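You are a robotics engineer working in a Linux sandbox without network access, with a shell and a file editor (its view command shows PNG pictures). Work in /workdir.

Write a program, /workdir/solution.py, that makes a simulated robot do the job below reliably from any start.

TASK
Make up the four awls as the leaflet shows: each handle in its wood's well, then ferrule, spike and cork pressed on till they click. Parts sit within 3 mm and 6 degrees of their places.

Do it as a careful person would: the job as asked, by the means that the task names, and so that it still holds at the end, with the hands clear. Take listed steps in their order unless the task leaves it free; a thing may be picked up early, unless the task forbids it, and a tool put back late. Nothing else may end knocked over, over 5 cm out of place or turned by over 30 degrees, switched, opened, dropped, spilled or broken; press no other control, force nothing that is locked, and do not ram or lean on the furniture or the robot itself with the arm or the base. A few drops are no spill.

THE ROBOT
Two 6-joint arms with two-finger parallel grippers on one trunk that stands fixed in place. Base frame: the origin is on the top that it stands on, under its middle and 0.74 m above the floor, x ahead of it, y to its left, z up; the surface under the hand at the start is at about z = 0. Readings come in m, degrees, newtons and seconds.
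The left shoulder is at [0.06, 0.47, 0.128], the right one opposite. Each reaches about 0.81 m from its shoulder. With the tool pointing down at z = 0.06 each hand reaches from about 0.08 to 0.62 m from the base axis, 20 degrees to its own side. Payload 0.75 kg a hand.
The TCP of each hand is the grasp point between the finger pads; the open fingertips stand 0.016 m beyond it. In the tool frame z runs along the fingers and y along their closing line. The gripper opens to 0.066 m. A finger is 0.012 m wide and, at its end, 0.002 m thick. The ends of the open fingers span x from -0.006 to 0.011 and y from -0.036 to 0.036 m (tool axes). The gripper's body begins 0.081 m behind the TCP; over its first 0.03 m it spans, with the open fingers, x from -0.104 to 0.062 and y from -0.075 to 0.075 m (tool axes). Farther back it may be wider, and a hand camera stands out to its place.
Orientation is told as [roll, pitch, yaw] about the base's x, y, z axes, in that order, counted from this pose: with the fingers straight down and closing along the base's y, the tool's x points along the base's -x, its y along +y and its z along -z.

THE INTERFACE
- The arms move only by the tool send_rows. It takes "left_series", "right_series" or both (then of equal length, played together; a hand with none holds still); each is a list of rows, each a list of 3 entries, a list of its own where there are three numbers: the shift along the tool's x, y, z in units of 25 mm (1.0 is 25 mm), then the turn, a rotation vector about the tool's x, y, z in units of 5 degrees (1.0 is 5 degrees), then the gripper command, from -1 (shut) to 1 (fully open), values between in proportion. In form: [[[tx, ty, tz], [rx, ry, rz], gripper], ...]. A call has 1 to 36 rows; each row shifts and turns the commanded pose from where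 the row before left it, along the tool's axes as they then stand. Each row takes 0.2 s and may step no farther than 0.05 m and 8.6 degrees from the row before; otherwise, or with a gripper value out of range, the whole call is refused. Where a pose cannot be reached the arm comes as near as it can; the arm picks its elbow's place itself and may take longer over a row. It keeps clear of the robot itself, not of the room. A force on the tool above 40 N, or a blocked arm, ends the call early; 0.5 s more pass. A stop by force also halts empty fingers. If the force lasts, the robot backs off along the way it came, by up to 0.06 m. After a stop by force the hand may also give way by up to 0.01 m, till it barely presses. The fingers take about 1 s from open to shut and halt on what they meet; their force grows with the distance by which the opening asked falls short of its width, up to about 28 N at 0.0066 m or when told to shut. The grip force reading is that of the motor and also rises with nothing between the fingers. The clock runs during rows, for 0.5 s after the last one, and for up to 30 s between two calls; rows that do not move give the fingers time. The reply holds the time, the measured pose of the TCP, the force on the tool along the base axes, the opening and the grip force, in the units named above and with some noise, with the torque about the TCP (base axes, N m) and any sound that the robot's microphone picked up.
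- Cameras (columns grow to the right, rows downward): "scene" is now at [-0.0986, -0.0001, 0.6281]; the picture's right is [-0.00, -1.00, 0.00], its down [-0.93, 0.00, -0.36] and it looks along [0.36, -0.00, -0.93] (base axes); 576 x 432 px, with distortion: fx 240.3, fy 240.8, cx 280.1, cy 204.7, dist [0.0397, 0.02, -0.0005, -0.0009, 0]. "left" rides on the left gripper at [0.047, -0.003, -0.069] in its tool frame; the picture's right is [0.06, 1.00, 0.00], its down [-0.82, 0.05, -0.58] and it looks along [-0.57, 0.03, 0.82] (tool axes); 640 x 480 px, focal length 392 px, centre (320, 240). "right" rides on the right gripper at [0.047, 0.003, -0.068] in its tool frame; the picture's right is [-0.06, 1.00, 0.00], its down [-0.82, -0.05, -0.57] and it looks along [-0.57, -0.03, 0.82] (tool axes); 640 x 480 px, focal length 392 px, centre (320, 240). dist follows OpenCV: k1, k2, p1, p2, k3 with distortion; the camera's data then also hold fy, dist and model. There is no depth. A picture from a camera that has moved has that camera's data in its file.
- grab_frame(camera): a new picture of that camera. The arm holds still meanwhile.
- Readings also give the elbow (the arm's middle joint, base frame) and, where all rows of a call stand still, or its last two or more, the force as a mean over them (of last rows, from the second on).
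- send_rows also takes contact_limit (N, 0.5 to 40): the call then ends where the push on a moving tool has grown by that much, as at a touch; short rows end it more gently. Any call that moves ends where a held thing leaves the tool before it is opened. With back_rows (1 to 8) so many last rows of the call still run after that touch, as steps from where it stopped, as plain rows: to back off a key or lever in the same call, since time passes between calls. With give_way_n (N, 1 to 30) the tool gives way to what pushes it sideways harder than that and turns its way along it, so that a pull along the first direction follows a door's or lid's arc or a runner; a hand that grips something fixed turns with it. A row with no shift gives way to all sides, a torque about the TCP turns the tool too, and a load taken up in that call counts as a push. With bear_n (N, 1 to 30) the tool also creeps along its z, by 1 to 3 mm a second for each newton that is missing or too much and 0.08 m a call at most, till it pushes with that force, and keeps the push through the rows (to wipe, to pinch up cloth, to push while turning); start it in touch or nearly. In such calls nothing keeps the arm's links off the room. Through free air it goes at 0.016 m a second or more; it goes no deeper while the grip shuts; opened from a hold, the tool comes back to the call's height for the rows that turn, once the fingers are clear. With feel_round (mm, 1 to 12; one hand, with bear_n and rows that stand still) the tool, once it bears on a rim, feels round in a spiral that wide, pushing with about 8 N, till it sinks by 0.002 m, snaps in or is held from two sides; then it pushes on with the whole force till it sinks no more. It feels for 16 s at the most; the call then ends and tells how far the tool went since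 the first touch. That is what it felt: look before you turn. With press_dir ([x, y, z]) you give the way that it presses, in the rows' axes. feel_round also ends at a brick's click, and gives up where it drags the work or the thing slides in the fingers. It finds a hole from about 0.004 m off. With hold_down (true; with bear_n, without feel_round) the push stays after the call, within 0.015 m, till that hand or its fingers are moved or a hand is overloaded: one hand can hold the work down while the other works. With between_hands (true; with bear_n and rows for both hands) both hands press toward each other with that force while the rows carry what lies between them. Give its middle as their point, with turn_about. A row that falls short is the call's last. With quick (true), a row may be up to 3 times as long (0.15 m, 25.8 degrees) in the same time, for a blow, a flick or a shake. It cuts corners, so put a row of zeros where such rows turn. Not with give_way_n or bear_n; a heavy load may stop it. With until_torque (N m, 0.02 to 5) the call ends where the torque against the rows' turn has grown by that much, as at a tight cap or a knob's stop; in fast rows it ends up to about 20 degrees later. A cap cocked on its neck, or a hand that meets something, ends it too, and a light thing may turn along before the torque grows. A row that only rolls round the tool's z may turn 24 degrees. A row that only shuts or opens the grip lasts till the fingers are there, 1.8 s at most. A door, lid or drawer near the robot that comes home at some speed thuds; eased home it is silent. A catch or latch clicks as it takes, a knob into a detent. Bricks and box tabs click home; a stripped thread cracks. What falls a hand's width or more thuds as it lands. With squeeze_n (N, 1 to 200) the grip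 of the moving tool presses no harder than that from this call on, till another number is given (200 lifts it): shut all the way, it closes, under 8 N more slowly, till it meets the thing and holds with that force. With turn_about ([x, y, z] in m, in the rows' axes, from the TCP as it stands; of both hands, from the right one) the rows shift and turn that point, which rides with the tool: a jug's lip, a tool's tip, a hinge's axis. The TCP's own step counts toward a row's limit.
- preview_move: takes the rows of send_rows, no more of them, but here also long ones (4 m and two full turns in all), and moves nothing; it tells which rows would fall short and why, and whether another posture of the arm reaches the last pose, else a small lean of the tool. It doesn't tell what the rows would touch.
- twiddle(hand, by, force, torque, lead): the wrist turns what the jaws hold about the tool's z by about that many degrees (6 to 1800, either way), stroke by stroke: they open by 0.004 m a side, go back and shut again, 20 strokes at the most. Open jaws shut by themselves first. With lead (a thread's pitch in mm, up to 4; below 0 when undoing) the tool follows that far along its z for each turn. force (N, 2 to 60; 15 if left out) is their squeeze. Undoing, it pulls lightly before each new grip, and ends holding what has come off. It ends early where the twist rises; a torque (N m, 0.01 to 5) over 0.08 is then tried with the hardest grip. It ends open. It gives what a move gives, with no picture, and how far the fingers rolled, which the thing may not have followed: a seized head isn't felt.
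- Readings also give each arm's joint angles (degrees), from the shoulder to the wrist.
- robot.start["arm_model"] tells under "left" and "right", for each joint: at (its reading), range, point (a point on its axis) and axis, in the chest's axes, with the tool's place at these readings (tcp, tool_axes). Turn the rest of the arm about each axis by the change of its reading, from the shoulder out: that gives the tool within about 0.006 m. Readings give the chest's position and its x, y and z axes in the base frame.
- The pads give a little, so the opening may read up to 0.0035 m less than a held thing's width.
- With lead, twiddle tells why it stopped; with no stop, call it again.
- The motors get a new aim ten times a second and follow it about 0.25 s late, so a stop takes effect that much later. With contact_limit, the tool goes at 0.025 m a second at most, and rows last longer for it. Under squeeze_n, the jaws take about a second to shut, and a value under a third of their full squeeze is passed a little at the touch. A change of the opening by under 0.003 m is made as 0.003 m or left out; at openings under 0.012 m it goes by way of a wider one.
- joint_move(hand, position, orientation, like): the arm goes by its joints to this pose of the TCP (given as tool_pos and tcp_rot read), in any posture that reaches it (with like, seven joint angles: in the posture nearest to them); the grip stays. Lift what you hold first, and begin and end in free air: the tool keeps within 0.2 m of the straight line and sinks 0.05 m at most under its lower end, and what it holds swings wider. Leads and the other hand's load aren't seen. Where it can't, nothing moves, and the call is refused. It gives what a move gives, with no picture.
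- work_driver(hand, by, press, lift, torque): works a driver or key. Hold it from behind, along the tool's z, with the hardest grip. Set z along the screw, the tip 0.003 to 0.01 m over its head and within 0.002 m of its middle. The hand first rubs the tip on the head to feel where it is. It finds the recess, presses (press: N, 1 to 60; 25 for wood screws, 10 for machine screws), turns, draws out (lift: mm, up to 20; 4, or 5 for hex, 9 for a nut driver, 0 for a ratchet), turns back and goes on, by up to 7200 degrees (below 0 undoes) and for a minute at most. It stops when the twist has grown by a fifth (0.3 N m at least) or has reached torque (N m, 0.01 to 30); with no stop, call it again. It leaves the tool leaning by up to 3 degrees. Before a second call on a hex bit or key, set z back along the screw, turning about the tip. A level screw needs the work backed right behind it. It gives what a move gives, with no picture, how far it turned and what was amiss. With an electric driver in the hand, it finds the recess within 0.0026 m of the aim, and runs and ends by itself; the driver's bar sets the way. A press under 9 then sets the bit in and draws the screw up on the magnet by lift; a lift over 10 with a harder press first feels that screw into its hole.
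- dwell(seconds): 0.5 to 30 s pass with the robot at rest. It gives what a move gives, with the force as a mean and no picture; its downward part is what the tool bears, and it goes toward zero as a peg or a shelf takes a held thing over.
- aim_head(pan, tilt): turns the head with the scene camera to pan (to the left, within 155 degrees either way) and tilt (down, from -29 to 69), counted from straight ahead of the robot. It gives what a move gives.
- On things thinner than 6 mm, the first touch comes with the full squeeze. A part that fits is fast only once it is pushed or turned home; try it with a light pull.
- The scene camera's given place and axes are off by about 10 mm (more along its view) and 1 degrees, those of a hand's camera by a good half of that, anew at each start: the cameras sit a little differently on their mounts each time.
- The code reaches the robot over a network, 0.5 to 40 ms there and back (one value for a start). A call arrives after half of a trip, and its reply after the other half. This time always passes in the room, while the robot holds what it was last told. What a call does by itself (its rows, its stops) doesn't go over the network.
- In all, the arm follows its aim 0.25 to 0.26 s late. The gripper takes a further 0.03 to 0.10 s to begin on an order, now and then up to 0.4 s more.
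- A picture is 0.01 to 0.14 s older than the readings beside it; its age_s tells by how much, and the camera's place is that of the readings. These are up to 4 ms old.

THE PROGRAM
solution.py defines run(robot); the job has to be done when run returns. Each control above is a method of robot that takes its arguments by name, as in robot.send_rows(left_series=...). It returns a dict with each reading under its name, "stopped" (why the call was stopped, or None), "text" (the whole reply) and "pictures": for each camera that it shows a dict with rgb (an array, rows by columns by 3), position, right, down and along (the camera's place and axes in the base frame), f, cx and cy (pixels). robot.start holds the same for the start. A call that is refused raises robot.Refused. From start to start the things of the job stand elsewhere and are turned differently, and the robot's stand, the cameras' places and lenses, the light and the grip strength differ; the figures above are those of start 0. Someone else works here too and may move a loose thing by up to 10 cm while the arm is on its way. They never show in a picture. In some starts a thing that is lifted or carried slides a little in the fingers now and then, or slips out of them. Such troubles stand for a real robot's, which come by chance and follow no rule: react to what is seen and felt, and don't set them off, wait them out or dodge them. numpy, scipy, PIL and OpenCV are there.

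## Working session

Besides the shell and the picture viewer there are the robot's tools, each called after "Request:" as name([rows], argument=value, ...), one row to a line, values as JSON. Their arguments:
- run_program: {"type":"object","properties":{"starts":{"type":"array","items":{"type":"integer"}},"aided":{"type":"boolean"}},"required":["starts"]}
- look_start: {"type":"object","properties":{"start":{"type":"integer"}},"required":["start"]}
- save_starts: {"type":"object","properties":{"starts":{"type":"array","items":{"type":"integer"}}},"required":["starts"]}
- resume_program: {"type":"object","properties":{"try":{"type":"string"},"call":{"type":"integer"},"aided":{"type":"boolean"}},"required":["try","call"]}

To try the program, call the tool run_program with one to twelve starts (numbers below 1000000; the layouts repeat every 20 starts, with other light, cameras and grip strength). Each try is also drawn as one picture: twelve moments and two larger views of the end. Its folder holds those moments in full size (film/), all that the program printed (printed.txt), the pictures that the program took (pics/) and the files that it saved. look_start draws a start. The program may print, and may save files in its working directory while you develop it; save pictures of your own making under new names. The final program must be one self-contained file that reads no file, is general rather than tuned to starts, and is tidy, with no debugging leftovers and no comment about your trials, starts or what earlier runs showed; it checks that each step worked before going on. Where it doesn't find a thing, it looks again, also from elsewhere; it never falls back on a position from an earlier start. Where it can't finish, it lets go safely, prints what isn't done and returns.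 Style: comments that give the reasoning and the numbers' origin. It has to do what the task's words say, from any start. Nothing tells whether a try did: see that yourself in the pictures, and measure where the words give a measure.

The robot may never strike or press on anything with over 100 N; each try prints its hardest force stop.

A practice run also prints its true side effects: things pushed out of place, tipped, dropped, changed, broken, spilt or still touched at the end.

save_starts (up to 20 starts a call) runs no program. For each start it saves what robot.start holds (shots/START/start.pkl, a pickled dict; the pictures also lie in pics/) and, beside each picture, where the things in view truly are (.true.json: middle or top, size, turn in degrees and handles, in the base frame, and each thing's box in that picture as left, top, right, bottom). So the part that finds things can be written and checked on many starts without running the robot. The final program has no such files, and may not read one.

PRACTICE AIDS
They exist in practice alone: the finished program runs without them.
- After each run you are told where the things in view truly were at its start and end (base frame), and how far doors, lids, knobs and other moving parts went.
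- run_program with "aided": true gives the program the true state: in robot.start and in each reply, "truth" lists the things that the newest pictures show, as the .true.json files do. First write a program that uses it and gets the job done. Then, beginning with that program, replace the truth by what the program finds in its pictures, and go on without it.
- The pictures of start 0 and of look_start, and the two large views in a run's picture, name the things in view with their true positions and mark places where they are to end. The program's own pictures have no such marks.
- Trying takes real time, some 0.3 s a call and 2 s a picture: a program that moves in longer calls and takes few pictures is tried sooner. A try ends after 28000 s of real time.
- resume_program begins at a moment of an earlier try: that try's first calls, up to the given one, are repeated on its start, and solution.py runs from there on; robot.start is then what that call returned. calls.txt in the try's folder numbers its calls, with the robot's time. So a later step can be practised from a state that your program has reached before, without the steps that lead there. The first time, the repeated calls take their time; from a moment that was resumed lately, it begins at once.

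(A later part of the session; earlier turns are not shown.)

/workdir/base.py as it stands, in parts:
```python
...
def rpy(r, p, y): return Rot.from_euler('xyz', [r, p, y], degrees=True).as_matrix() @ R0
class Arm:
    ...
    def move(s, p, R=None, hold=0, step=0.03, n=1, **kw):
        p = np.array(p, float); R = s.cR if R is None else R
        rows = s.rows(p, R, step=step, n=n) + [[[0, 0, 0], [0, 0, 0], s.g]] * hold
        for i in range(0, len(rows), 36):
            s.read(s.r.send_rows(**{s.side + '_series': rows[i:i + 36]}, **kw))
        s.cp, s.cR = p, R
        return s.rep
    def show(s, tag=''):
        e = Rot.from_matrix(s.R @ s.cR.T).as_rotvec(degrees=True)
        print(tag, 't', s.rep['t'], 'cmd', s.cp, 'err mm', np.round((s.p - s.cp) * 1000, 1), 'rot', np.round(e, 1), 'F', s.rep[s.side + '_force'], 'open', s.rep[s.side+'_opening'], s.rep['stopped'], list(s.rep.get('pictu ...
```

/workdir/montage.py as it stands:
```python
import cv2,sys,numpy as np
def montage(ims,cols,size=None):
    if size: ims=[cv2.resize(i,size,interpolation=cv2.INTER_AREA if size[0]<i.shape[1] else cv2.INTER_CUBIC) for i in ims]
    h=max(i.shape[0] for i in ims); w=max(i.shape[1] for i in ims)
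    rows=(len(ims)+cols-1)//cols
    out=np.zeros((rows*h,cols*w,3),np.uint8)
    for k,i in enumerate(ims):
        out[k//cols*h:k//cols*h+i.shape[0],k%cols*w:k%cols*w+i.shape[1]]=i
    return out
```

View /workdir/v/a.png

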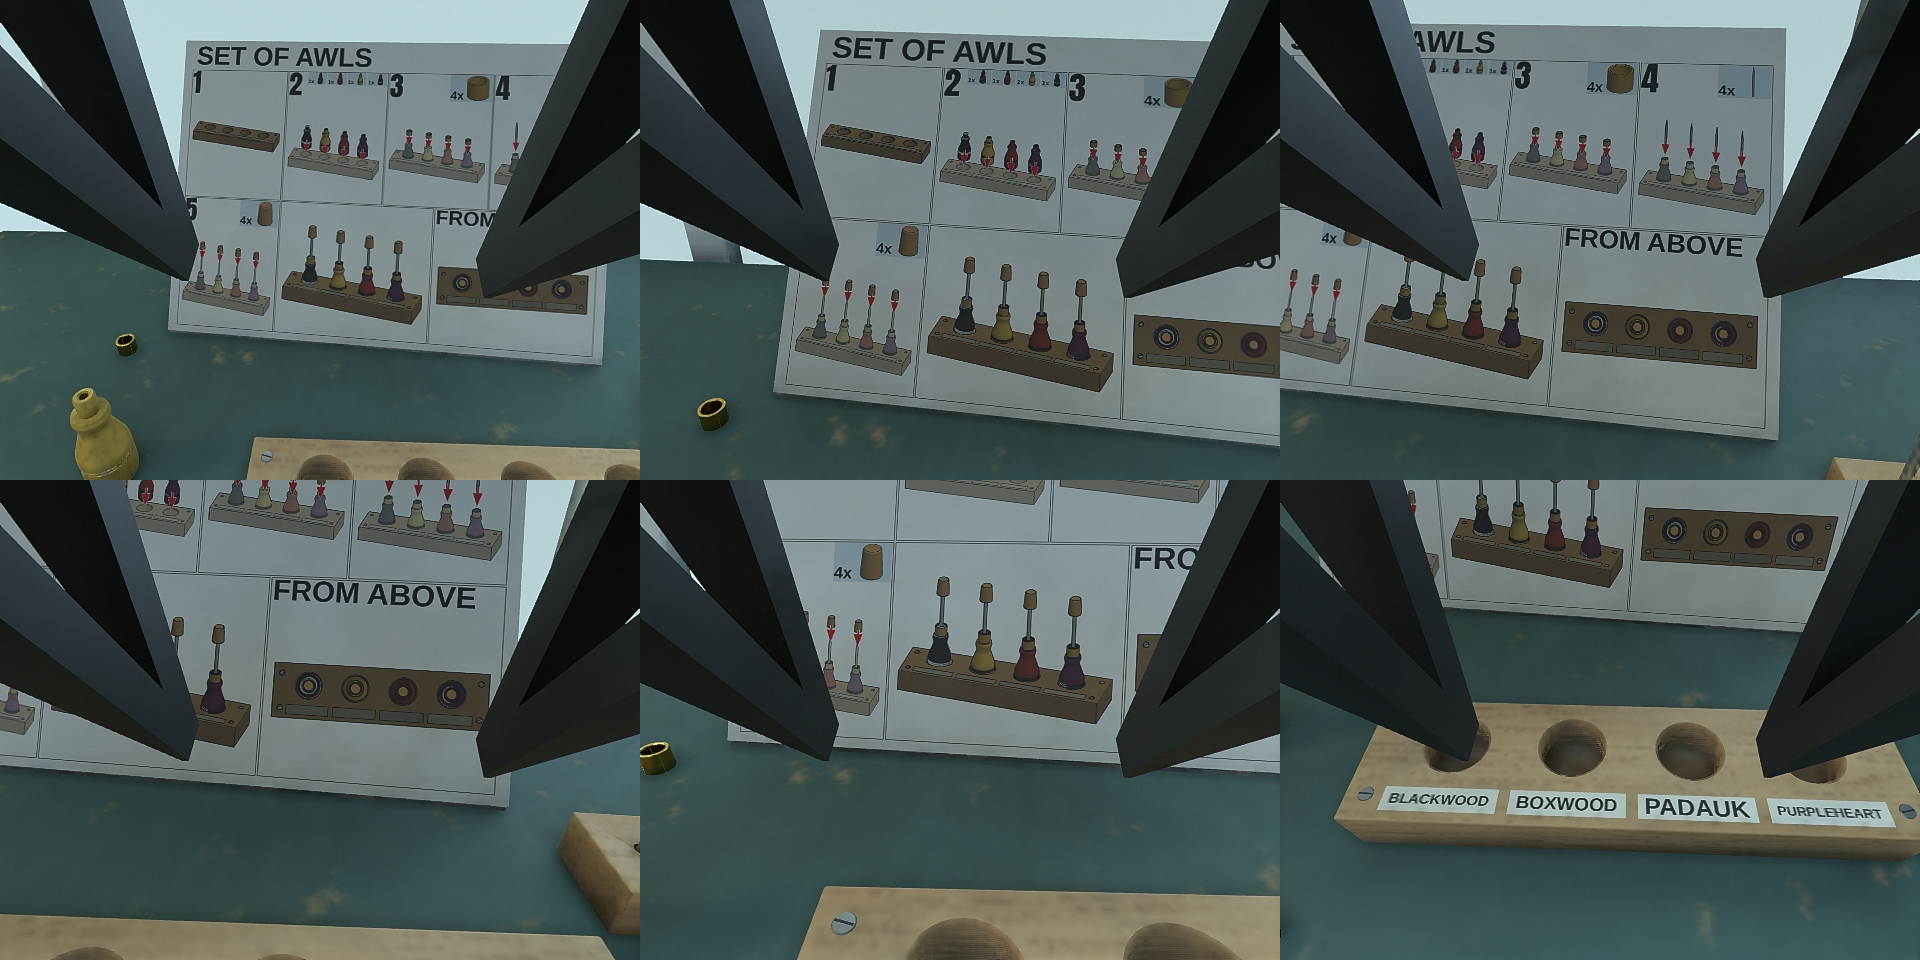

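View /workdir/v/b.png

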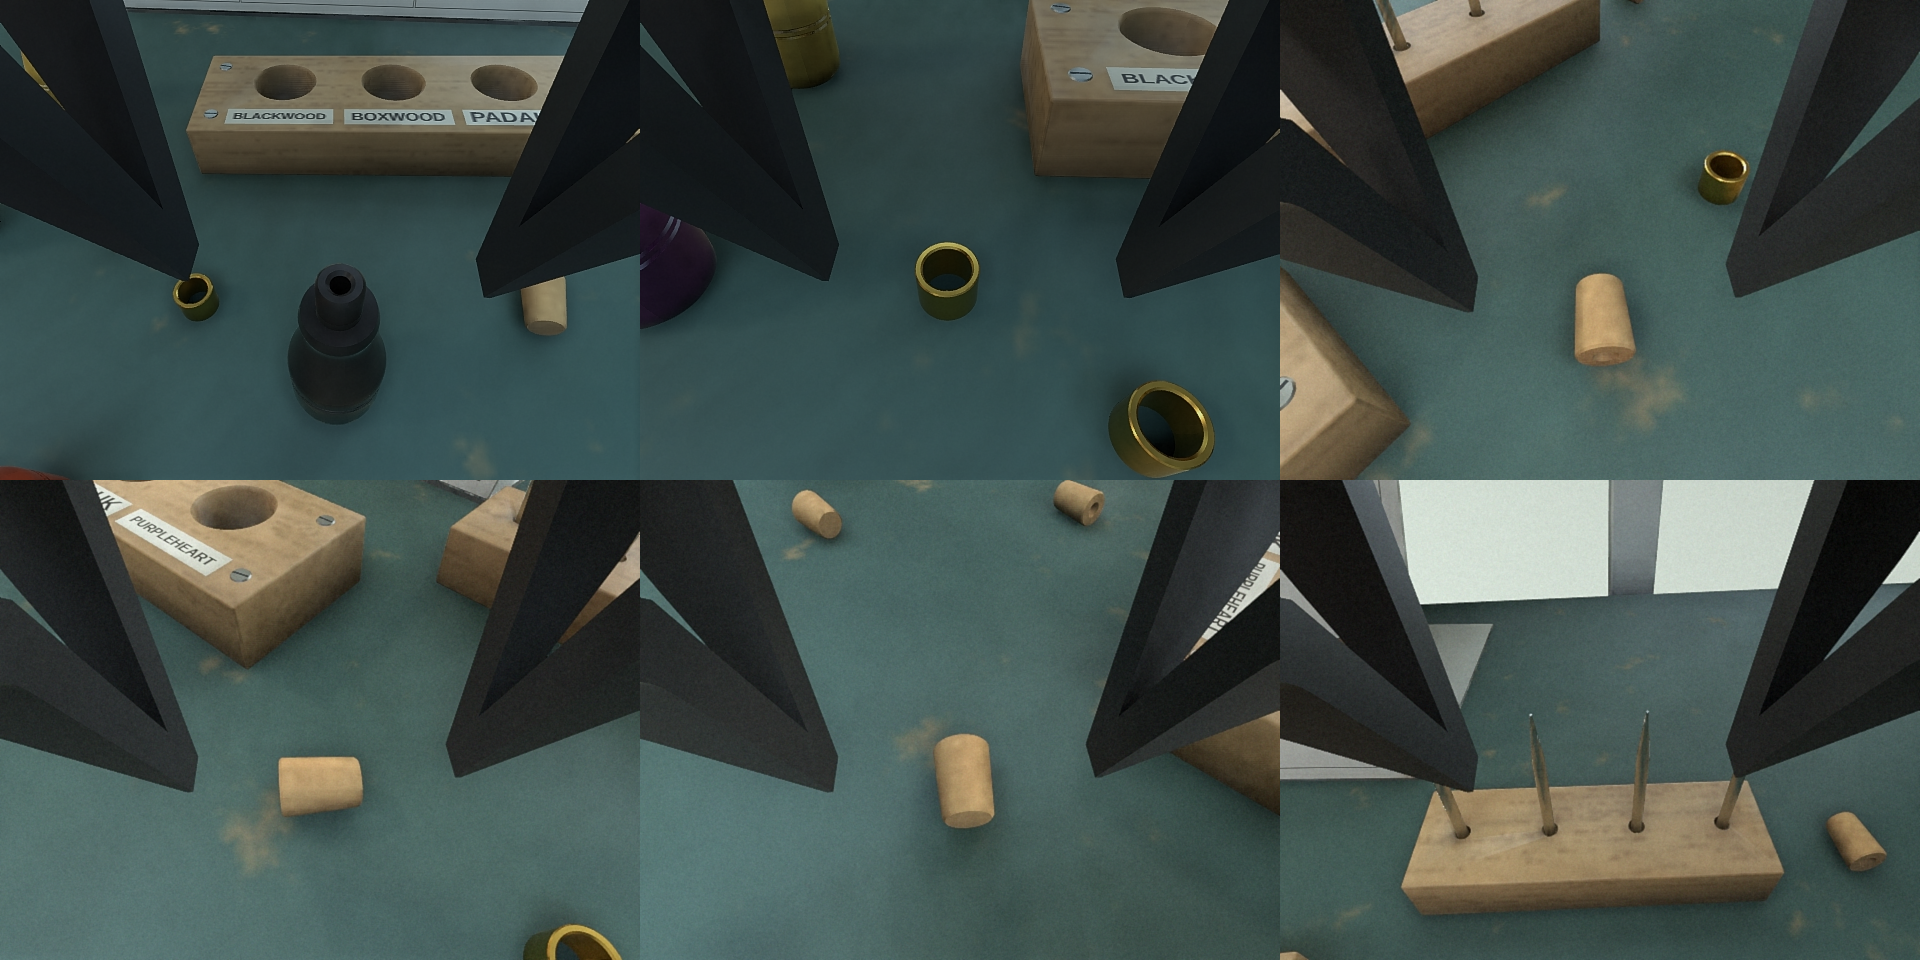

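```bash
cd /workdir; cat > kin.py <<'E'
from base import *
class Kin:
    def __init__(s, m, chest=np.array([0,0,0.128])):
        k=[0,1,3,4,5,6]
        s.q0=np.radians(np.array(m['at'])[k]); s.pt=np.array(m['point'])[k]+chest; s.ax=np.array(m['axis'])[k]
        s.ax/=np.linalg.norm(s.ax,axis=1)[:,None]
        s.tcp=np.array(m['tcp'])+chest; u,_,v=np.linalg.svd(np.array(m['tool_axes']).T); s.R=u@v
    def fk(s,q):
        R=np.eye(3); t=np.zeros(3); P=[];A=[]
        for i in range(6):
            P.append(R@s.pt[i]+t); A.append(R@s.ax[i])
            Q=Rot.from_rotvec(s.ax[i]*(q[i]-s.q0[i])).as_matrix()
            t=t+R@(s.pt[i]-Q@s.pt[i]); R=R@Q
        p=R@s.tcp+t
        J=np.array([np.r_[np.cross(a,p-c),a] for a,c in zip(A,P)]).T
        return p,R@s.R,J
    def ik(s,p,R,q):
        q=np.array(q,float)
        for i in range(50):
            p1,R1,J=s.fk(q); e=np.r_[p-p1,Rot.from_matrix(R@R1.T).as_rotvec()]
            if np.abs(e).max()<1e-7: break
            d=np.linalg.solve(J.T@J+1e-6*np.eye(6),J.T@e); q+=d*min(1,0.3/np.abs(d).max())
        return q
E
python -c "
from kin import *
import pickle
from montage import *
ims=[]
for s in range(20):
    d=pickle.load(open(f'shots/{s}/start.pkl','rb'))
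    for side in ['left','right']:
        p=np.array(d[side+'_tool_pos']);R=rpy(*d[side+'_tcp_rot']);c=d['pictures'][side]
        if s<7: print(s,side,R.T@(c['position']-p),R.T@c['right'],R.T@c['along'],c['f'],c['cx'],c['cy'],c.get('dist'),c['rgb'].shape, d[side+'_opening'])
        if s<12 and side=='left': ims.append(c['rgb'][::-1,::-1,::-1][150:350])
    if s==0: K=Kin(d['arm_model']['left'])
    q=np.radians(np.array(d['left_joint angles'])[[0,1,3,4,5,6]])
    if s<8: print('   fk',(K.fk(q)[0]-d['left_tool_pos'])*1000, d['arm_model']['left']['point'][:2])
cv2.imwrite('v/a.png',montage(ims,3))
"
```

```text
0 left [ 0.0461 -0.0029 -0.0685] [0.0603 0.9982 0.0012] [-0.5739  0.0337  0.8182] 391.8 320.0 240.0 None (480, 640, 3) 0.066
0 right [ 0.0479  0.0032 -0.0686] [-0.0597  0.9982  0.0013] [-0.5733 -0.0353  0.8186] 391.8 320.0 240.0 None (480, 640, 3) 0.066
   fk [-0.3276 -0.2795 -0.2854] [[0.06, 0.47, -0.048], [0.06, 0.47, 0.0]]
1 left [ 0.0465 -0.0032 -0.0681] [ 0.0596  0.9983 -0.0028] [-0.5732  0.0365  0.8186] 391.8 320.0 240.0 None (480, 640, 3) 0.066
1 right [ 0.0477  0.0034 -0.0686] [-0.0599  0.9982 -0.0026] [-0.5724 -0.0322  0.8193] 391.8 320.0 240.0 None (480, 640, 3) 0.066
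   fk [ 0.1901  0.0381 -0.0306] [[0.06, 0.47, -0.048], [0.06, 0.47, 0.0]]
2 left [ 0.0472 -0.0036 -0.0683] [ 0.0583  0.9984 -0.0008] [-0.5745  0.0342  0.8178] 391.8 320.0 240.0 None (480, 640, 3) 0.066
2 right [ 0.0469  0.0033 -0.0684] [-0.0601  0.9982 -0.0008] [-0.5742 -0.0338  0.818 ] 391.8 320.0 240.0 None (480, 640, 3) 0.066
   fk [0.4275 0.0048 0.3047] [[0.06, 0.47, -0.048], [0.06, 0.47, 0.0]]
3 left [ 0.0478 -0.0034 -0.0683] [ 0.0594  0.9983 -0.0018] [-0.575   0.0357  0.8175] 391.8 320.0 240.0 None (480, 640, 3) 0.066
3 right [ 0.0465  0.0031 -0.0687] [-0.0601  0.9981 -0.0018] [-0.5749 -0.0332  0.8175] 391.8 320.0 240.0 None (480, 640, 3) 0.066
   fk [-0.4323 -0.4496  0.1341] [[0.06, 0.47, -0.048], [0.06, 0.47, 0.0]]
4 left [ 0.047  -0.002  -0.0683] [ 0.0604  0.9981 -0.0003] [-0.5739  0.0349  0.8182] 391.8 320.0 240.0 None (480, 640, 3) 0.066
4 right [ 0.0474  0.002  -0.0686] [-0.0581  0.9984  0.0001] [-0.5748 -0.0335  0.8177] 391.8 320.0 240.0 None (480, 640, 3) 0.066
   fk [-0.2632 -0.5233 -0.0052] [[0.06, 0.47, -0.048], [0.06, 0.47, 0.0]]
5 left [ 0.0479 -0.0032 -0.0684] [ 0.0592  0.9983 -0.0004] [-0.5729  0.0343  0.8189] 391.8 320.0 240.0 None (480, 640, 3) 0.0661
5 right [ 0.0462  0.0027 -0.0683] [-0.0618  0.998   0.0008] [-0.5731 -0.0362  0.8187] 391.8 320.0 240.0 None (480, 640, 3) 0.0661
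   fk [-0.1899 -0.19    0.0253] [[0.06, 0.47, -0.048], [0.06, 0.47, 0.0]]
6 left [ 0.0475 -0.002  -0.0682] [0.0611 0.9981 0.0008] [-0.5724  0.0343  0.8192] 391.8 320.0 240.0 None (480, 640, 3) 0.066
6 right [ 0.0471  0.0017 -0.0686] [-0.0587  0.9983  0.    ] [-0.5725 -0.0337  0.8193] 391.8 320.0 240.0 None (480, 640, 3) 0.066
   fk [ 0.0219 -0.3772 -0.4635] [[0.06, 0.47, -0.048], [0.06, 0.47, 0.0]]
   fk [-0.1348 -0.0579  0.0446] [[0.06, 0.47, -0.048], [0.06, 0.47, 0.0]]
```

View /workdir/v/a.png

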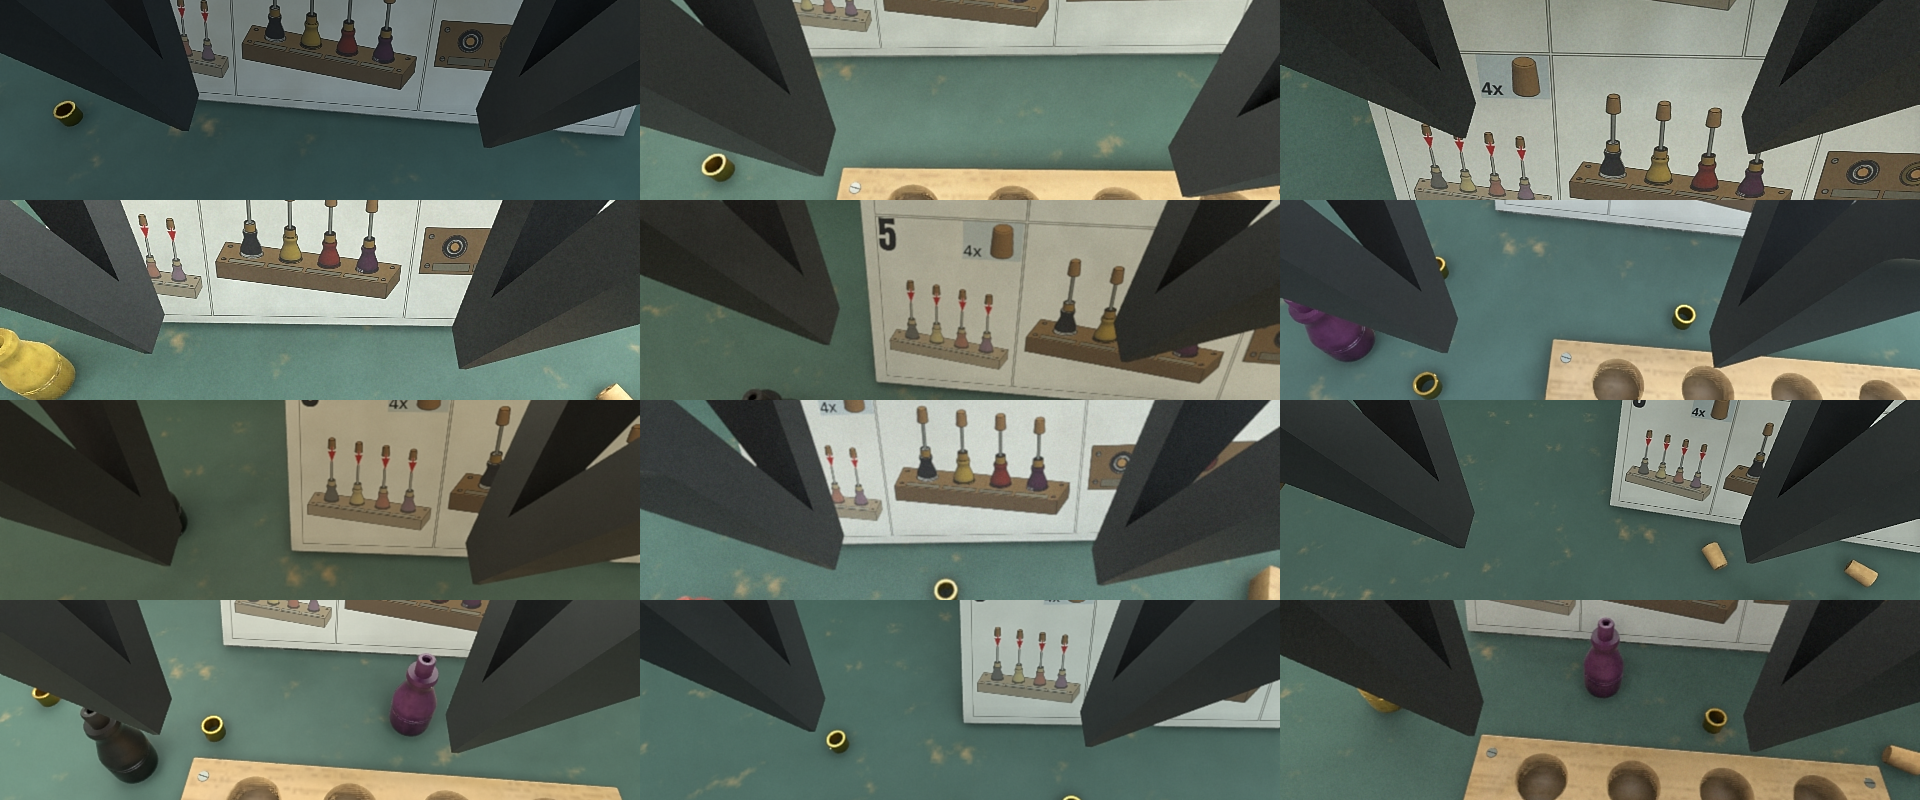

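```bash
cd /workdir; cat base.py > solution.py; tail -n +2 kin.py >> solution.py; cat >> solution.py <<'E'
import pickle
LOG=[]
def run(robot):
    L, R = Arm(robot, 'left'), Arm(robot, 'right')
    K=Kin(robot.start['arm_model']['left'])
    def pic(A,tag):
        r=robot.grab_frame(camera=A.side); LOG.append(dict(tag=tag,side=A.side,pic=r['pictures'][A.side],p=A.p,R=A.R,rep={k:v for k,v in A.rep.items() if k!='pictures'},cp=A.cp,cR=A.cR))
    def js(tag):
        q=np.radians(np.array(L.rep['left_joint angles'])[[0,1,3,4,5,6]])
        qm=K.ik(L.p,L.R,q); qc=K.ik(L.cp,L.cR,q)
        print(tag,'qc',np.round(np.degrees(qc),1),'qc-qm',np.round(np.degrees(qc-qm),2),'qm-q',np.round(np.degrees(qm-q),1))
        return qc
    R.move([0.25,-0.3,0.25])
    L.move([0.27,0.12,0.14],rpy(0,0,0)); qc=js('arr'); pic(L,'j')
    print(robot.preview_move(left_series=[[[0,0,0],[0,0,0],1]]))
    print(robot.preview_move(left_series=[[[-15,0,0],[0,0,0],1]])['text'])
    for j in range(6):
        for d in [3,-3]:
            qc[j]+=np.radians(d); p,Rm,_=K.fk(qc); L.move(p,Rm,n=3,hold=1); js(f'j{j} {d}'); pic(L,'j')
    for g in [0.5,0,-0.5,-0.8,-1,1]:
        L.g=g; L.move(L.cp,hold=5); L.show(); pic(L,'g')
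    for (x,y,z,p,yaw) in [(0.25,0.12,0.2,15,0),(0.25,0.05,0.2,15,-30),(0.3,0.06,0.12,0,-60),(0.3,0.06,0.14,0,-90),(0.3,0.1,0.08,0,-90),(0.29,0.1,0.08,0,0),(0.29,0.05,0.08,10,0),(0.29,0.0,0.08,0,-30),(0.29,-0.03,0.08,0,-60),(0.3,0.05,0.15,0,-150)]:
        L.move([x,y,z],rpy(0,p,yaw)); js('v'); pic(L,'v')
    L.move([0.25,0.2,0.2],rpy(0,0,0))
    # look at handles
    for (x,y,z,p,yaw) in [(0.33,0.286,0.11,0,0),(0.32,0.286,0.11,-20,-20),(0.153,0.104,0.11,0,-60),(0.1,0.2,0.11,0,-60)]:
        L.move([x,y,z],rpy(0,p,yaw)); js('v'); pic(L,'h')
    L.move([0.25,0.2,0.2],rpy(0,0,0))
    L.g=-1
    L.move([0.21,0.1,0.12]);L.move([0.21,0.1,0.04]); js('pre')
    L.move([0.21,0.1,-0.0],contact_limit=5); L.show(); print(L.rep['text']); js('touch'); pic(L,'t')
    L.move(L.cp,hold=2); L.show(); js('still')
    L.move(L.cp+[0,0,0.05],hold=2); L.show(); js('up')
    pickle.dump(LOG,open('log.pkl','wb'))
E
```

```text
(no output)
```

Request:
run_program(starts=[0], aided=true)

```text
start 0: the program ran to its end; ended at 72 s after 77 calls; force stops 0; side effects: none; picture: runs/004_start0/film.png
truly, at the start (base frame, m): blackwood handle middle [0.153, 0.104, 0.04], turned 146.0 degrees; boxwood handle middle [0.339, 0.286, 0.04], turned 69.0 degrees; padauk handle middle [0.1, 0.201, 0.04], turned -155.0 degrees; purpleheart handle middle [0.224, 0.299, 0.04], turned 80.0 degrees; brass ferrule middle [0.456, 0.331, 0.007], turned -29.0 degrees; steel spike middle [0.394, -0.154, 0.052], turned 87.0 degrees; cork guard middle [0.25, -0.162, 0.008], turned -45.0 degrees; brass ferrule middle [0.187, 0.167, 0.007], turned -120.0 degrees; steel spike middle [0.392, -0.194, 0.052], turned 87.0 degrees; cork guard middle [0.385, -0.344, 0.008], turned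 2.0 degrees; brass ferrule middle [0.223, 0.214, 0.007], turned -41.0 degrees; steel spike middle [0.39, -0.234, 0.052], turned 87.0 degrees; cork guard middle [0.088, -0.091, 0.008], turned -7.0 degrees; brass ferrule middle [0.253, -0.239, 0.007], turned 32.0 degrees; steel spike middle [0.389, -0.274, 0.052], turned 87.0 degrees; cork guard middle [0.187, 0.014, 0.008], turned 167.0 degrees
truly, at the end (base frame, m): blackwood handle middle [0.153, 0.104, 0.04], turned 146.0 degrees; boxwood handle middle [0.339, 0.286, 0.04], turned 69.0 degrees; padauk handle middle [0.1, 0.201, 0.04], turned -155.0 degrees; purpleheart handle middle [0.224, 0.299, 0.04], turned 80.0 degrees; steel spike middle [0.394, -0.154, 0.052], turned 87.0 degrees; cork guard middle [0.25, -0.162, 0.008], turned -45.0 degrees; brass ferrule middle [0.187, 0.167, 0.007], turned -120.0 degrees; steel spike middle [0.392, -0.194, 0.052], turned 87.0 degrees; cork guard middle [0.385, -0.344, 0.008], turned 2.0 degrees; brass ferrule middle [0.223, 0.214, 0.007], turned -41.0 degrees; steel spike middle [0.39, -0.234, 0.052], turned 87.0 degrees; cork guard middle [0.088, -0.091, 0.008], turned -7.0 degrees; brass ferrule middle [0.253, -0.239, 0.007], turned 32.0 degrees; steel spike middle [0.389, -0.274, 0.052], turned 87.0 degrees; cork guard middle [0.187, 0.014, 0.008], turned 167.0 degrees; drilled spike block middle [0.391, -0.214, 0.014], turned -93.0 degrees
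-q [ 0.   0.1 -0.1 -0.   0.1 -0. ]
v qc [ 34.3  -1.5 115.    0.   66.5  34.2] qc-qm [-0.08  0.9   0.71 -0.35 -0.67  0.06] qm-q [ 0. -0. -0. -0. -0.  0.]
v qc [ 39.4 -13.9 130.8  -9.3  44.6  24.9] qc-qm [ 0.36 -0.32  0.44 -0.97 -0.25  0.28] qm-q [ 0.  -0.1  0.1 -0.   0.  -0. ]
v qc [ 75.7   7.4 103.7   0.   68.9  15.7] qc-qm [ 0.29  1.53 -1.19  0.96  0.24 -0.46] qm-q [ 0.  -0.  -0.  -0.   0.1  0. ]
v qc [ 81.6 -11.3 125.7   0.   65.6  21.5] qc-qm [  4.89 -14.52  15.84   0.57  -2.     4.47] qm-q [-0.  -0.   0.  -0.1  0.   0. ]
pre qc [ 67.9  16.9 104.9   0.   58.2  67.8] qc-qm [  1.39 -11.71  21.68   0.21  -8.91   1.31] qm-q [ 0.  -0.1  0.1 -0.1 -0.   0. ]
 t 69.4 cmd [ 0.21  0.1  -0.  ] err mm [ 41.7 -70.   17. ] rot [-0.8 -0.5 -0. ] F [-0.7, 3.8, -1.1] open 0.0 stopped in row 2 (left hand): the force on the tool changed by as much as was asked; the commanded pose now lies on the row's line, as far along as the tool got []
t: 69.4
left_tool_pos: [0.2517, 0.03, 0.017]
left_tcp_rot: [-0.8, -0.5, 0.0]
left_force: [-0.7, 3.8, -1.1]
left_wrist_torque: [-0.1, -0.04, 0.01]
left_opening: 0.0
left_finger_force: 22.3
left_joint angles: [66.5, 31.9, 0.0, 84.8, -0.1, 62.4, 66.5]
left_elbow: [0.1432, 0.278, 0.351]
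right_tool_pos: [0.2494, -0.3027, 0.2501]
right_tcp_rot: [-0.1, 0.2, 0.0]
right_force: [1.3, 0.7, 2.5]
right_wrist_torque: [-0.08, 0.08, -0.03]
right_opening: 0.066
right_finger_force: 0.1
right_joint angles: [41.4, -19.9, 0.0, 106.2, 0.1, 93.9, 41.4]
right_elbow: [0.0249, -0.4999, 0.43]
left joints allow a turn about the tool's z of: [240.0, -100.0]
chest position: [-0.0001, -0.0002, 0.1281]
chest axes: [[1.0, 0.0, 0.0], [0.0, 1.0, 0.0], [0.0, 0.0, 1.0]]
head pan, tilt: [-0.1, 68.8]
stopped in row 2 (left hand): the force on the tool changed by as much as was asked; the commanded pose now lies on the row's line, as far along as the tool got
touch qc [ 67.9  21.2 107.2   0.1  51.6  67.8] qc-qm [  1.41 -10.58  22.26   0.16 -10.75   1.33] qm-q [ 0.  -0.1  0.1 -0.  -0.   0. ]
 t 70.6 cmd [ 0.21  0.1  -0.  ] err mm [ 41.7 -70.1  17.1] rot [-0.8 -0.5 -0. ] F [-1.6, 2.6, -0.3] open 0.0 None []
still qc [ 67.9  21.2 107.2   0.1  51.6  67.8] qc-qm [  1.41 -10.59  22.3    0.16 -10.78   1.33] qm-q [ 0.  -0.1  0.1 -0.  -0.1  0. ]
 t 72.0 cmd [0.21 0.1  0.05] err mm [ 40.3 -66.8   3.8] rot [ 0.7  0.1 -0. ] F [-0.7, 1.7, -4.3] open 0.0 None []
up qc [ 67.9  15.9 104.1   0.   59.9  67.9] qc-qm [  1.39 -13.33  22.49   0.2   -9.85   1.31] qm-q [ 0.  -0.   0.  -0.1 -0.   0. ]
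```

```bash
cd /workdir; head -36 runs/004_start0/printed.txt | cut -c1-600; python -c "
from montage import *
from base import *
import pickle
LOG=pickle.load(open('runs/004_start0/log.pkl','rb'))
for l in LOG[::3]+LOG[-3:]:
    c=l['pic'];print(l['tag'],l['R'].T@(c['position']-l['p']), l['R'].T@c['along'], l['rep']['stopped'])
ims=[l['pic']['rgb'][::-1,::-1,::-1] for l in LOG if l['tag'] in 'g']
cv2.imwrite('v/a.png',montage(ims,3,(480,360)))
ims=[l['pic']['rgb'][::-1,::-1,::-1] for l in LOG if l['tag'] in 'vht']
cv2.imwrite('v/b.png',montage(ims,4,(480,360)))
"
```

```text
arr qc [59.  11.2 92.5  0.  76.3 59. ] qc-qm [ 0.18 -1.09  0.59  0.2  -0.78  0.04] qm-q [ 0.  -0.  -0.1  0.   0.   0. ]
{'stopped': None, 'text': 'every row is in reach', 'every row is in reach': '', 'truth': [{'name': 'blackwood handle', 'centre': [0.153, 0.104, 0.04], 'size': [0.034, 0.034, 0.08], 'yaw': 146.0, 'tilt': 0, 'foot_top_z': [0.0, 0.08]}, {'name': 'boxwood handle', 'centre': [0.339, 0.286, 0.04], 'size': [0.034, 0.034, 0.08], 'yaw': 69.0, 'tilt': 0, 'foot_top_z': [0.0, 0.08]}, {'name': 'padauk handle', 'centre': [0.1, 0.201, 0.04], 'size': [0.034, 0.034, 0.08], 'yaw': -155.0, 'tilt': 0, 'foot_top_z': [0.0, 0.08]}, {'name': 'purpleheart handle', 'centre': [0.224, 0.299, 0.04], 'size': [0.034, 0.034,
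left hand would fall short: row 1 (row 1: the arm is stretched; short by 0.142 m and 0.0 degrees; no clear posture reaches the last pose from here)
j0 3 qc [62.  11.2 92.5  0.  76.3 59. ] qc-qm [ 0.11 -0.72 -0.02  0.35 -0.22 -0.27] qm-q [ 0.  0. -0. -0. -0.  0.]
j0 -3 qc [59.  11.2 92.5  0.  76.3 59. ] qc-qm [-0.22 -0.68 -0.04  0.35 -0.25 -0.1 ] qm-q [ 0.  -0.   0.  -0.   0.1 -0. ]
j1 3 qc [59.  14.2 92.5  0.  76.3 59. ] qc-qm [-0.22  1.   -0.14  0.13  0.36 -0.25] qm-q [ 0.  -0.1  0.1  0.  -0.   0. ]
j1 -3 qc [59.  11.2 92.5  0.  76.3 59. ] qc-qm [-0.04 -1.11 -0.08 -0.    0.02 -0.03] qm-q [-0.   0.   0.1  0.   0.   0. ]
j2 3 qc [59.  11.2 95.5  0.  76.3 59. ] qc-qm [-0.09 -0.87  0.29  0.23  0.1  -0.11] qm-q [ 0. -0. -0.  0.  0. -0.]
j2 -3 qc [59.  11.2 92.5  0.  76.3 59. ] qc-qm [-0.12 -0.83 -0.62  0.16  0.02 -0.05] qm-q [ 0.   0.  -0.  -0.  -0.1  0. ]
j3 3 qc [59.  11.2 92.5  3.  76.3 59. ] qc-qm [-0.11 -0.81 -0.39  0.21  0.07 -0.13] qm-q [ 0.   0.  -0.   0.   0.1 -0. ]
j3 -3 qc [59.  11.2 92.5  0.  76.3 59. ] qc-qm [-0.06 -0.75 -0.29  0.03  0.01 -0.16] qm-q [-0.  -0.1  0.1  0.  -0.1  0. ]
j4 3 qc [59.  11.2 92.5  0.  79.3 59. ] qc-qm [-0.08 -0.77 -0.13  0.2   0.06 -0.17] qm-q [ 0.  -0.  -0.1 -0.1  0.1  0. ]
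j4 -3 qc [59.  11.2 92.5  0.  76.3 59. ] qc-qm [-0.09 -0.76 -0.04  0.19 -0.48 -0.13] qm-q [ 0.   0.1 -0.1  0.   0.1  0. ]
j5 3 qc [59.  11.2 92.5  0.  76.3 62. ] qc-qm [-0.1  -0.69 -0.06  0.3  -0.22  0.03] qm-q [ 0.  -0.   0.  -0.1 -0.   0. ]
j5 -3 qc [59.  11.2 92.5  0.  76.3 59. ] qc-qm [-0.02 -0.67 -0.01  0.07 -0.21 -0.34] qm-q [-0.1 -0.  -0.   0.1 -0.   0. ]
 t 22.0 cmd [0.27 0.12 0.14] err mm [-0.2  0.4 -4.5] rot [0.7 0.4 0.2] F [0.2, -1.0, -0.5] open 0.0499 None []
 t 24.0 cmd [0.27 0.12 0.14] err mm [ 0.  -0.  -4.2] rot [0.6 0.3 0.2] F [1.4, -1.9, -0.6] open 0.0329 None []
 t 26.0 cmd [0.27 0.12 0.14] err mm [ 0.3 -0.  -3.7] rot [0.5 0.3 0.2] F [-0.7, 1.9, -2.0] open 0.017 None []
 t 28.0 cmd [0.27 0.12 0.14] err mm [ 0.4 -0.1 -3.3] rot [0.5 0.3 0.2] F [0.6, -1.1, -0.1] open 0.0059 None []
 t 30.0 cmd [0.27 0.12 0.14] err mm [ 0.5 -0.3 -3. ] rot [0.4 0.2 0.2] F [0.2, -1.3, -0.2] open 0.0 None []
 t 32.6 cmd [0.27 0.12 0.14] err mm [ 0.6 -0.3 -2.6] rot [0.4 0.2 0.2] F [0.6, -1.2, -0.4] open 0.0654 None []
v qc [55.4 13.  79.6 12.4 95.9 55.7] qc-qm [ 0.18  0.91 -0.67  0.4   0.59  0.17] qm-q [-0.  -0.1 -0.  -0.  -0.   0. ]
v qc [ 62.2  31.3  51.2   8.5 110.1  34.2] qc-qm [ 0.08  0.97 -1.16 -0.05  0.47 -0.39] qm-q [ 0.  -0.  -0.   0.   0.1  0. ]
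v qc [59.7 24.9 75.7 -0.  79.4 -0.4] qc-qm [-0.08 -1.51  0.29 -0.   -0.07 -0.37] qm-q [ 0.  0.  0. -0.  0. -0.]
v qc [ 59.7  24.3  72.9  -0.   82.9 -30.4] qc-qm [ 0.02 -1.57 -0.42  0.24  0.17 -0.63] qm-q [ 0.  0.  0.  0.  0. -0.]
v qc [ 57.   20.6  90.5  -0.   68.9 -33. ] qc-qm [-0.25 -1.95  1.28  0.27 -0.47 -0.55] qm-q [ 0.1 -0.1  0.   0.  -0.   0.1]
v qc [58.1 19.6 92.   0.  68.4 58.1] qc-qm [ 0.05 -1.27  0.39  0.15 -0.09  0.2 ] qm-q [-0.  -0.1  0.  -0.  -0.1  0.1]
v qc [57.8 31.2 73.6  8.6 80.6 55.9] qc-qm [-0.29  1.36 -1.56  0.42  1.01 -0.33] qm-q [-0.  -0.   0.1  0.1 -0.1 -0.1]
v qc [63.9 36.9 63.1  0.  80.  33.9] qc-qm [ 0.18  0.54 -0.28  0.14 -0.59 -0.35] qm-q [ 0.   0.  -0.  -0.   0.1  0. ]
v qc [65.3 44.  50.3  0.  85.7  5.3] qc-qm [ 0.12  0.16  0.25  0.33 -0.15 -0.21] qm-q [-0.   0.1 -0.1 -0.   0.1  0.1]
v qc [ 60.3  25.9  68.3  -0.   85.8 -89.8] qc-qm [-0.14 -1.59  0.43  0.19  0.05 -0.46] qm-q [ 0.   0.1 -0.1 -0.   0.1 -0. ]
v qc [ 34.3  -1.5 115.    0.   66.5  34.2] qc-qm [-0.08  0.9   0.71 -0.35 -0.67  0.06] qm-q [ 0. -0. -0. -0. -0.  0.]
v qc [ 39.4 -13.9 130.8  -9.3  44.6  24.9] qc-qm [ 0.36 -0.32  0.44 -0.97 -0.25  0.28] qm-q [ 0.  -0.1  0.1 -0.   0.  -0. ]
v qc [ 75.7   7.4 103.7   0.   68.9  15.7] qc-qm [ 0.29  1.53 -1.19  0.96  0.24 -0.46] qm-q [ 0.  -0.  -0.  -0.   0.1  0. ]
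v qc [ 81.6 -11.3 125.7   0.   65.6  21.5] qc-qm [  4.89 -14.52  15.84   0.57  -2.     4.47] qm-q [-0.  -0.   0.  -0.1  0.   0. ]
pre qc [ 67.9  16.9 104.9   0.   58.2  67.8] qc-qm [  1.39 -11.71  21.68   0.21  -8.91   1.31] qm-q [ 0.  -0.1  0.1 -0.1 -0.   0. ]
j [ 0.0462 -0.0023 -0.0679] [-0.5736  0.0323  0.8185] None
j [ 0.0459 -0.0028 -0.0683] [-0.5735  0.0337  0.8184] None
j [ 0.0462 -0.0027 -0.0685] [-0.5729  0.0335  0.8189] None
j [ 0.0461 -0.0026 -0.0682] [-0.5729  0.0326  0.8189] None
j [ 0.0461 -0.0028 -0.0683] [-0.5738  0.0336  0.8183] None
g [ 0.0462 -0.003  -0.0685] [-0.5732  0.0338  0.8186] None
g [ 0.0459 -0.0026 -0.0682] [-0.5733  0.0337  0.8187] None
v [ 0.0463 -0.0015 -0.0683] [-0.5749  0.0325  0.8176] None
v [ 0.0459 -0.0028 -0.0683] [-0.5729  0.0337  0.819 ] None
v [ 0.0464 -0.0017 -0.0683] [-0.5744  0.0325  0.8179] None
h [ 0.0465 -0.0023 -0.0679] [-0.5736  0.0339  0.8184] None
t [ 0.046  -0.003  -0.0684] [-0.5735  0.0342  0.8184] stopped in row 2 (left hand): the force on the tool changed by as much as was asked; the commanded pose now lies on the row's line, as far along as the tool got
h [ 0.0462 -0.0024 -0.0679] [-0.5738  0.0322  0.8182] None
h [ 0.0467 -0.0021 -0.0682] [-0.5744  0.0327  0.8179] None
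t [ 0.046  -0.003  -0.0684] [-0.5735  0.0342  0.8184] stopped in row 2 (left hand): the force on the tool changed by as much as was asked; the commanded pose now lies on the row's line, as far along as the tool got
```

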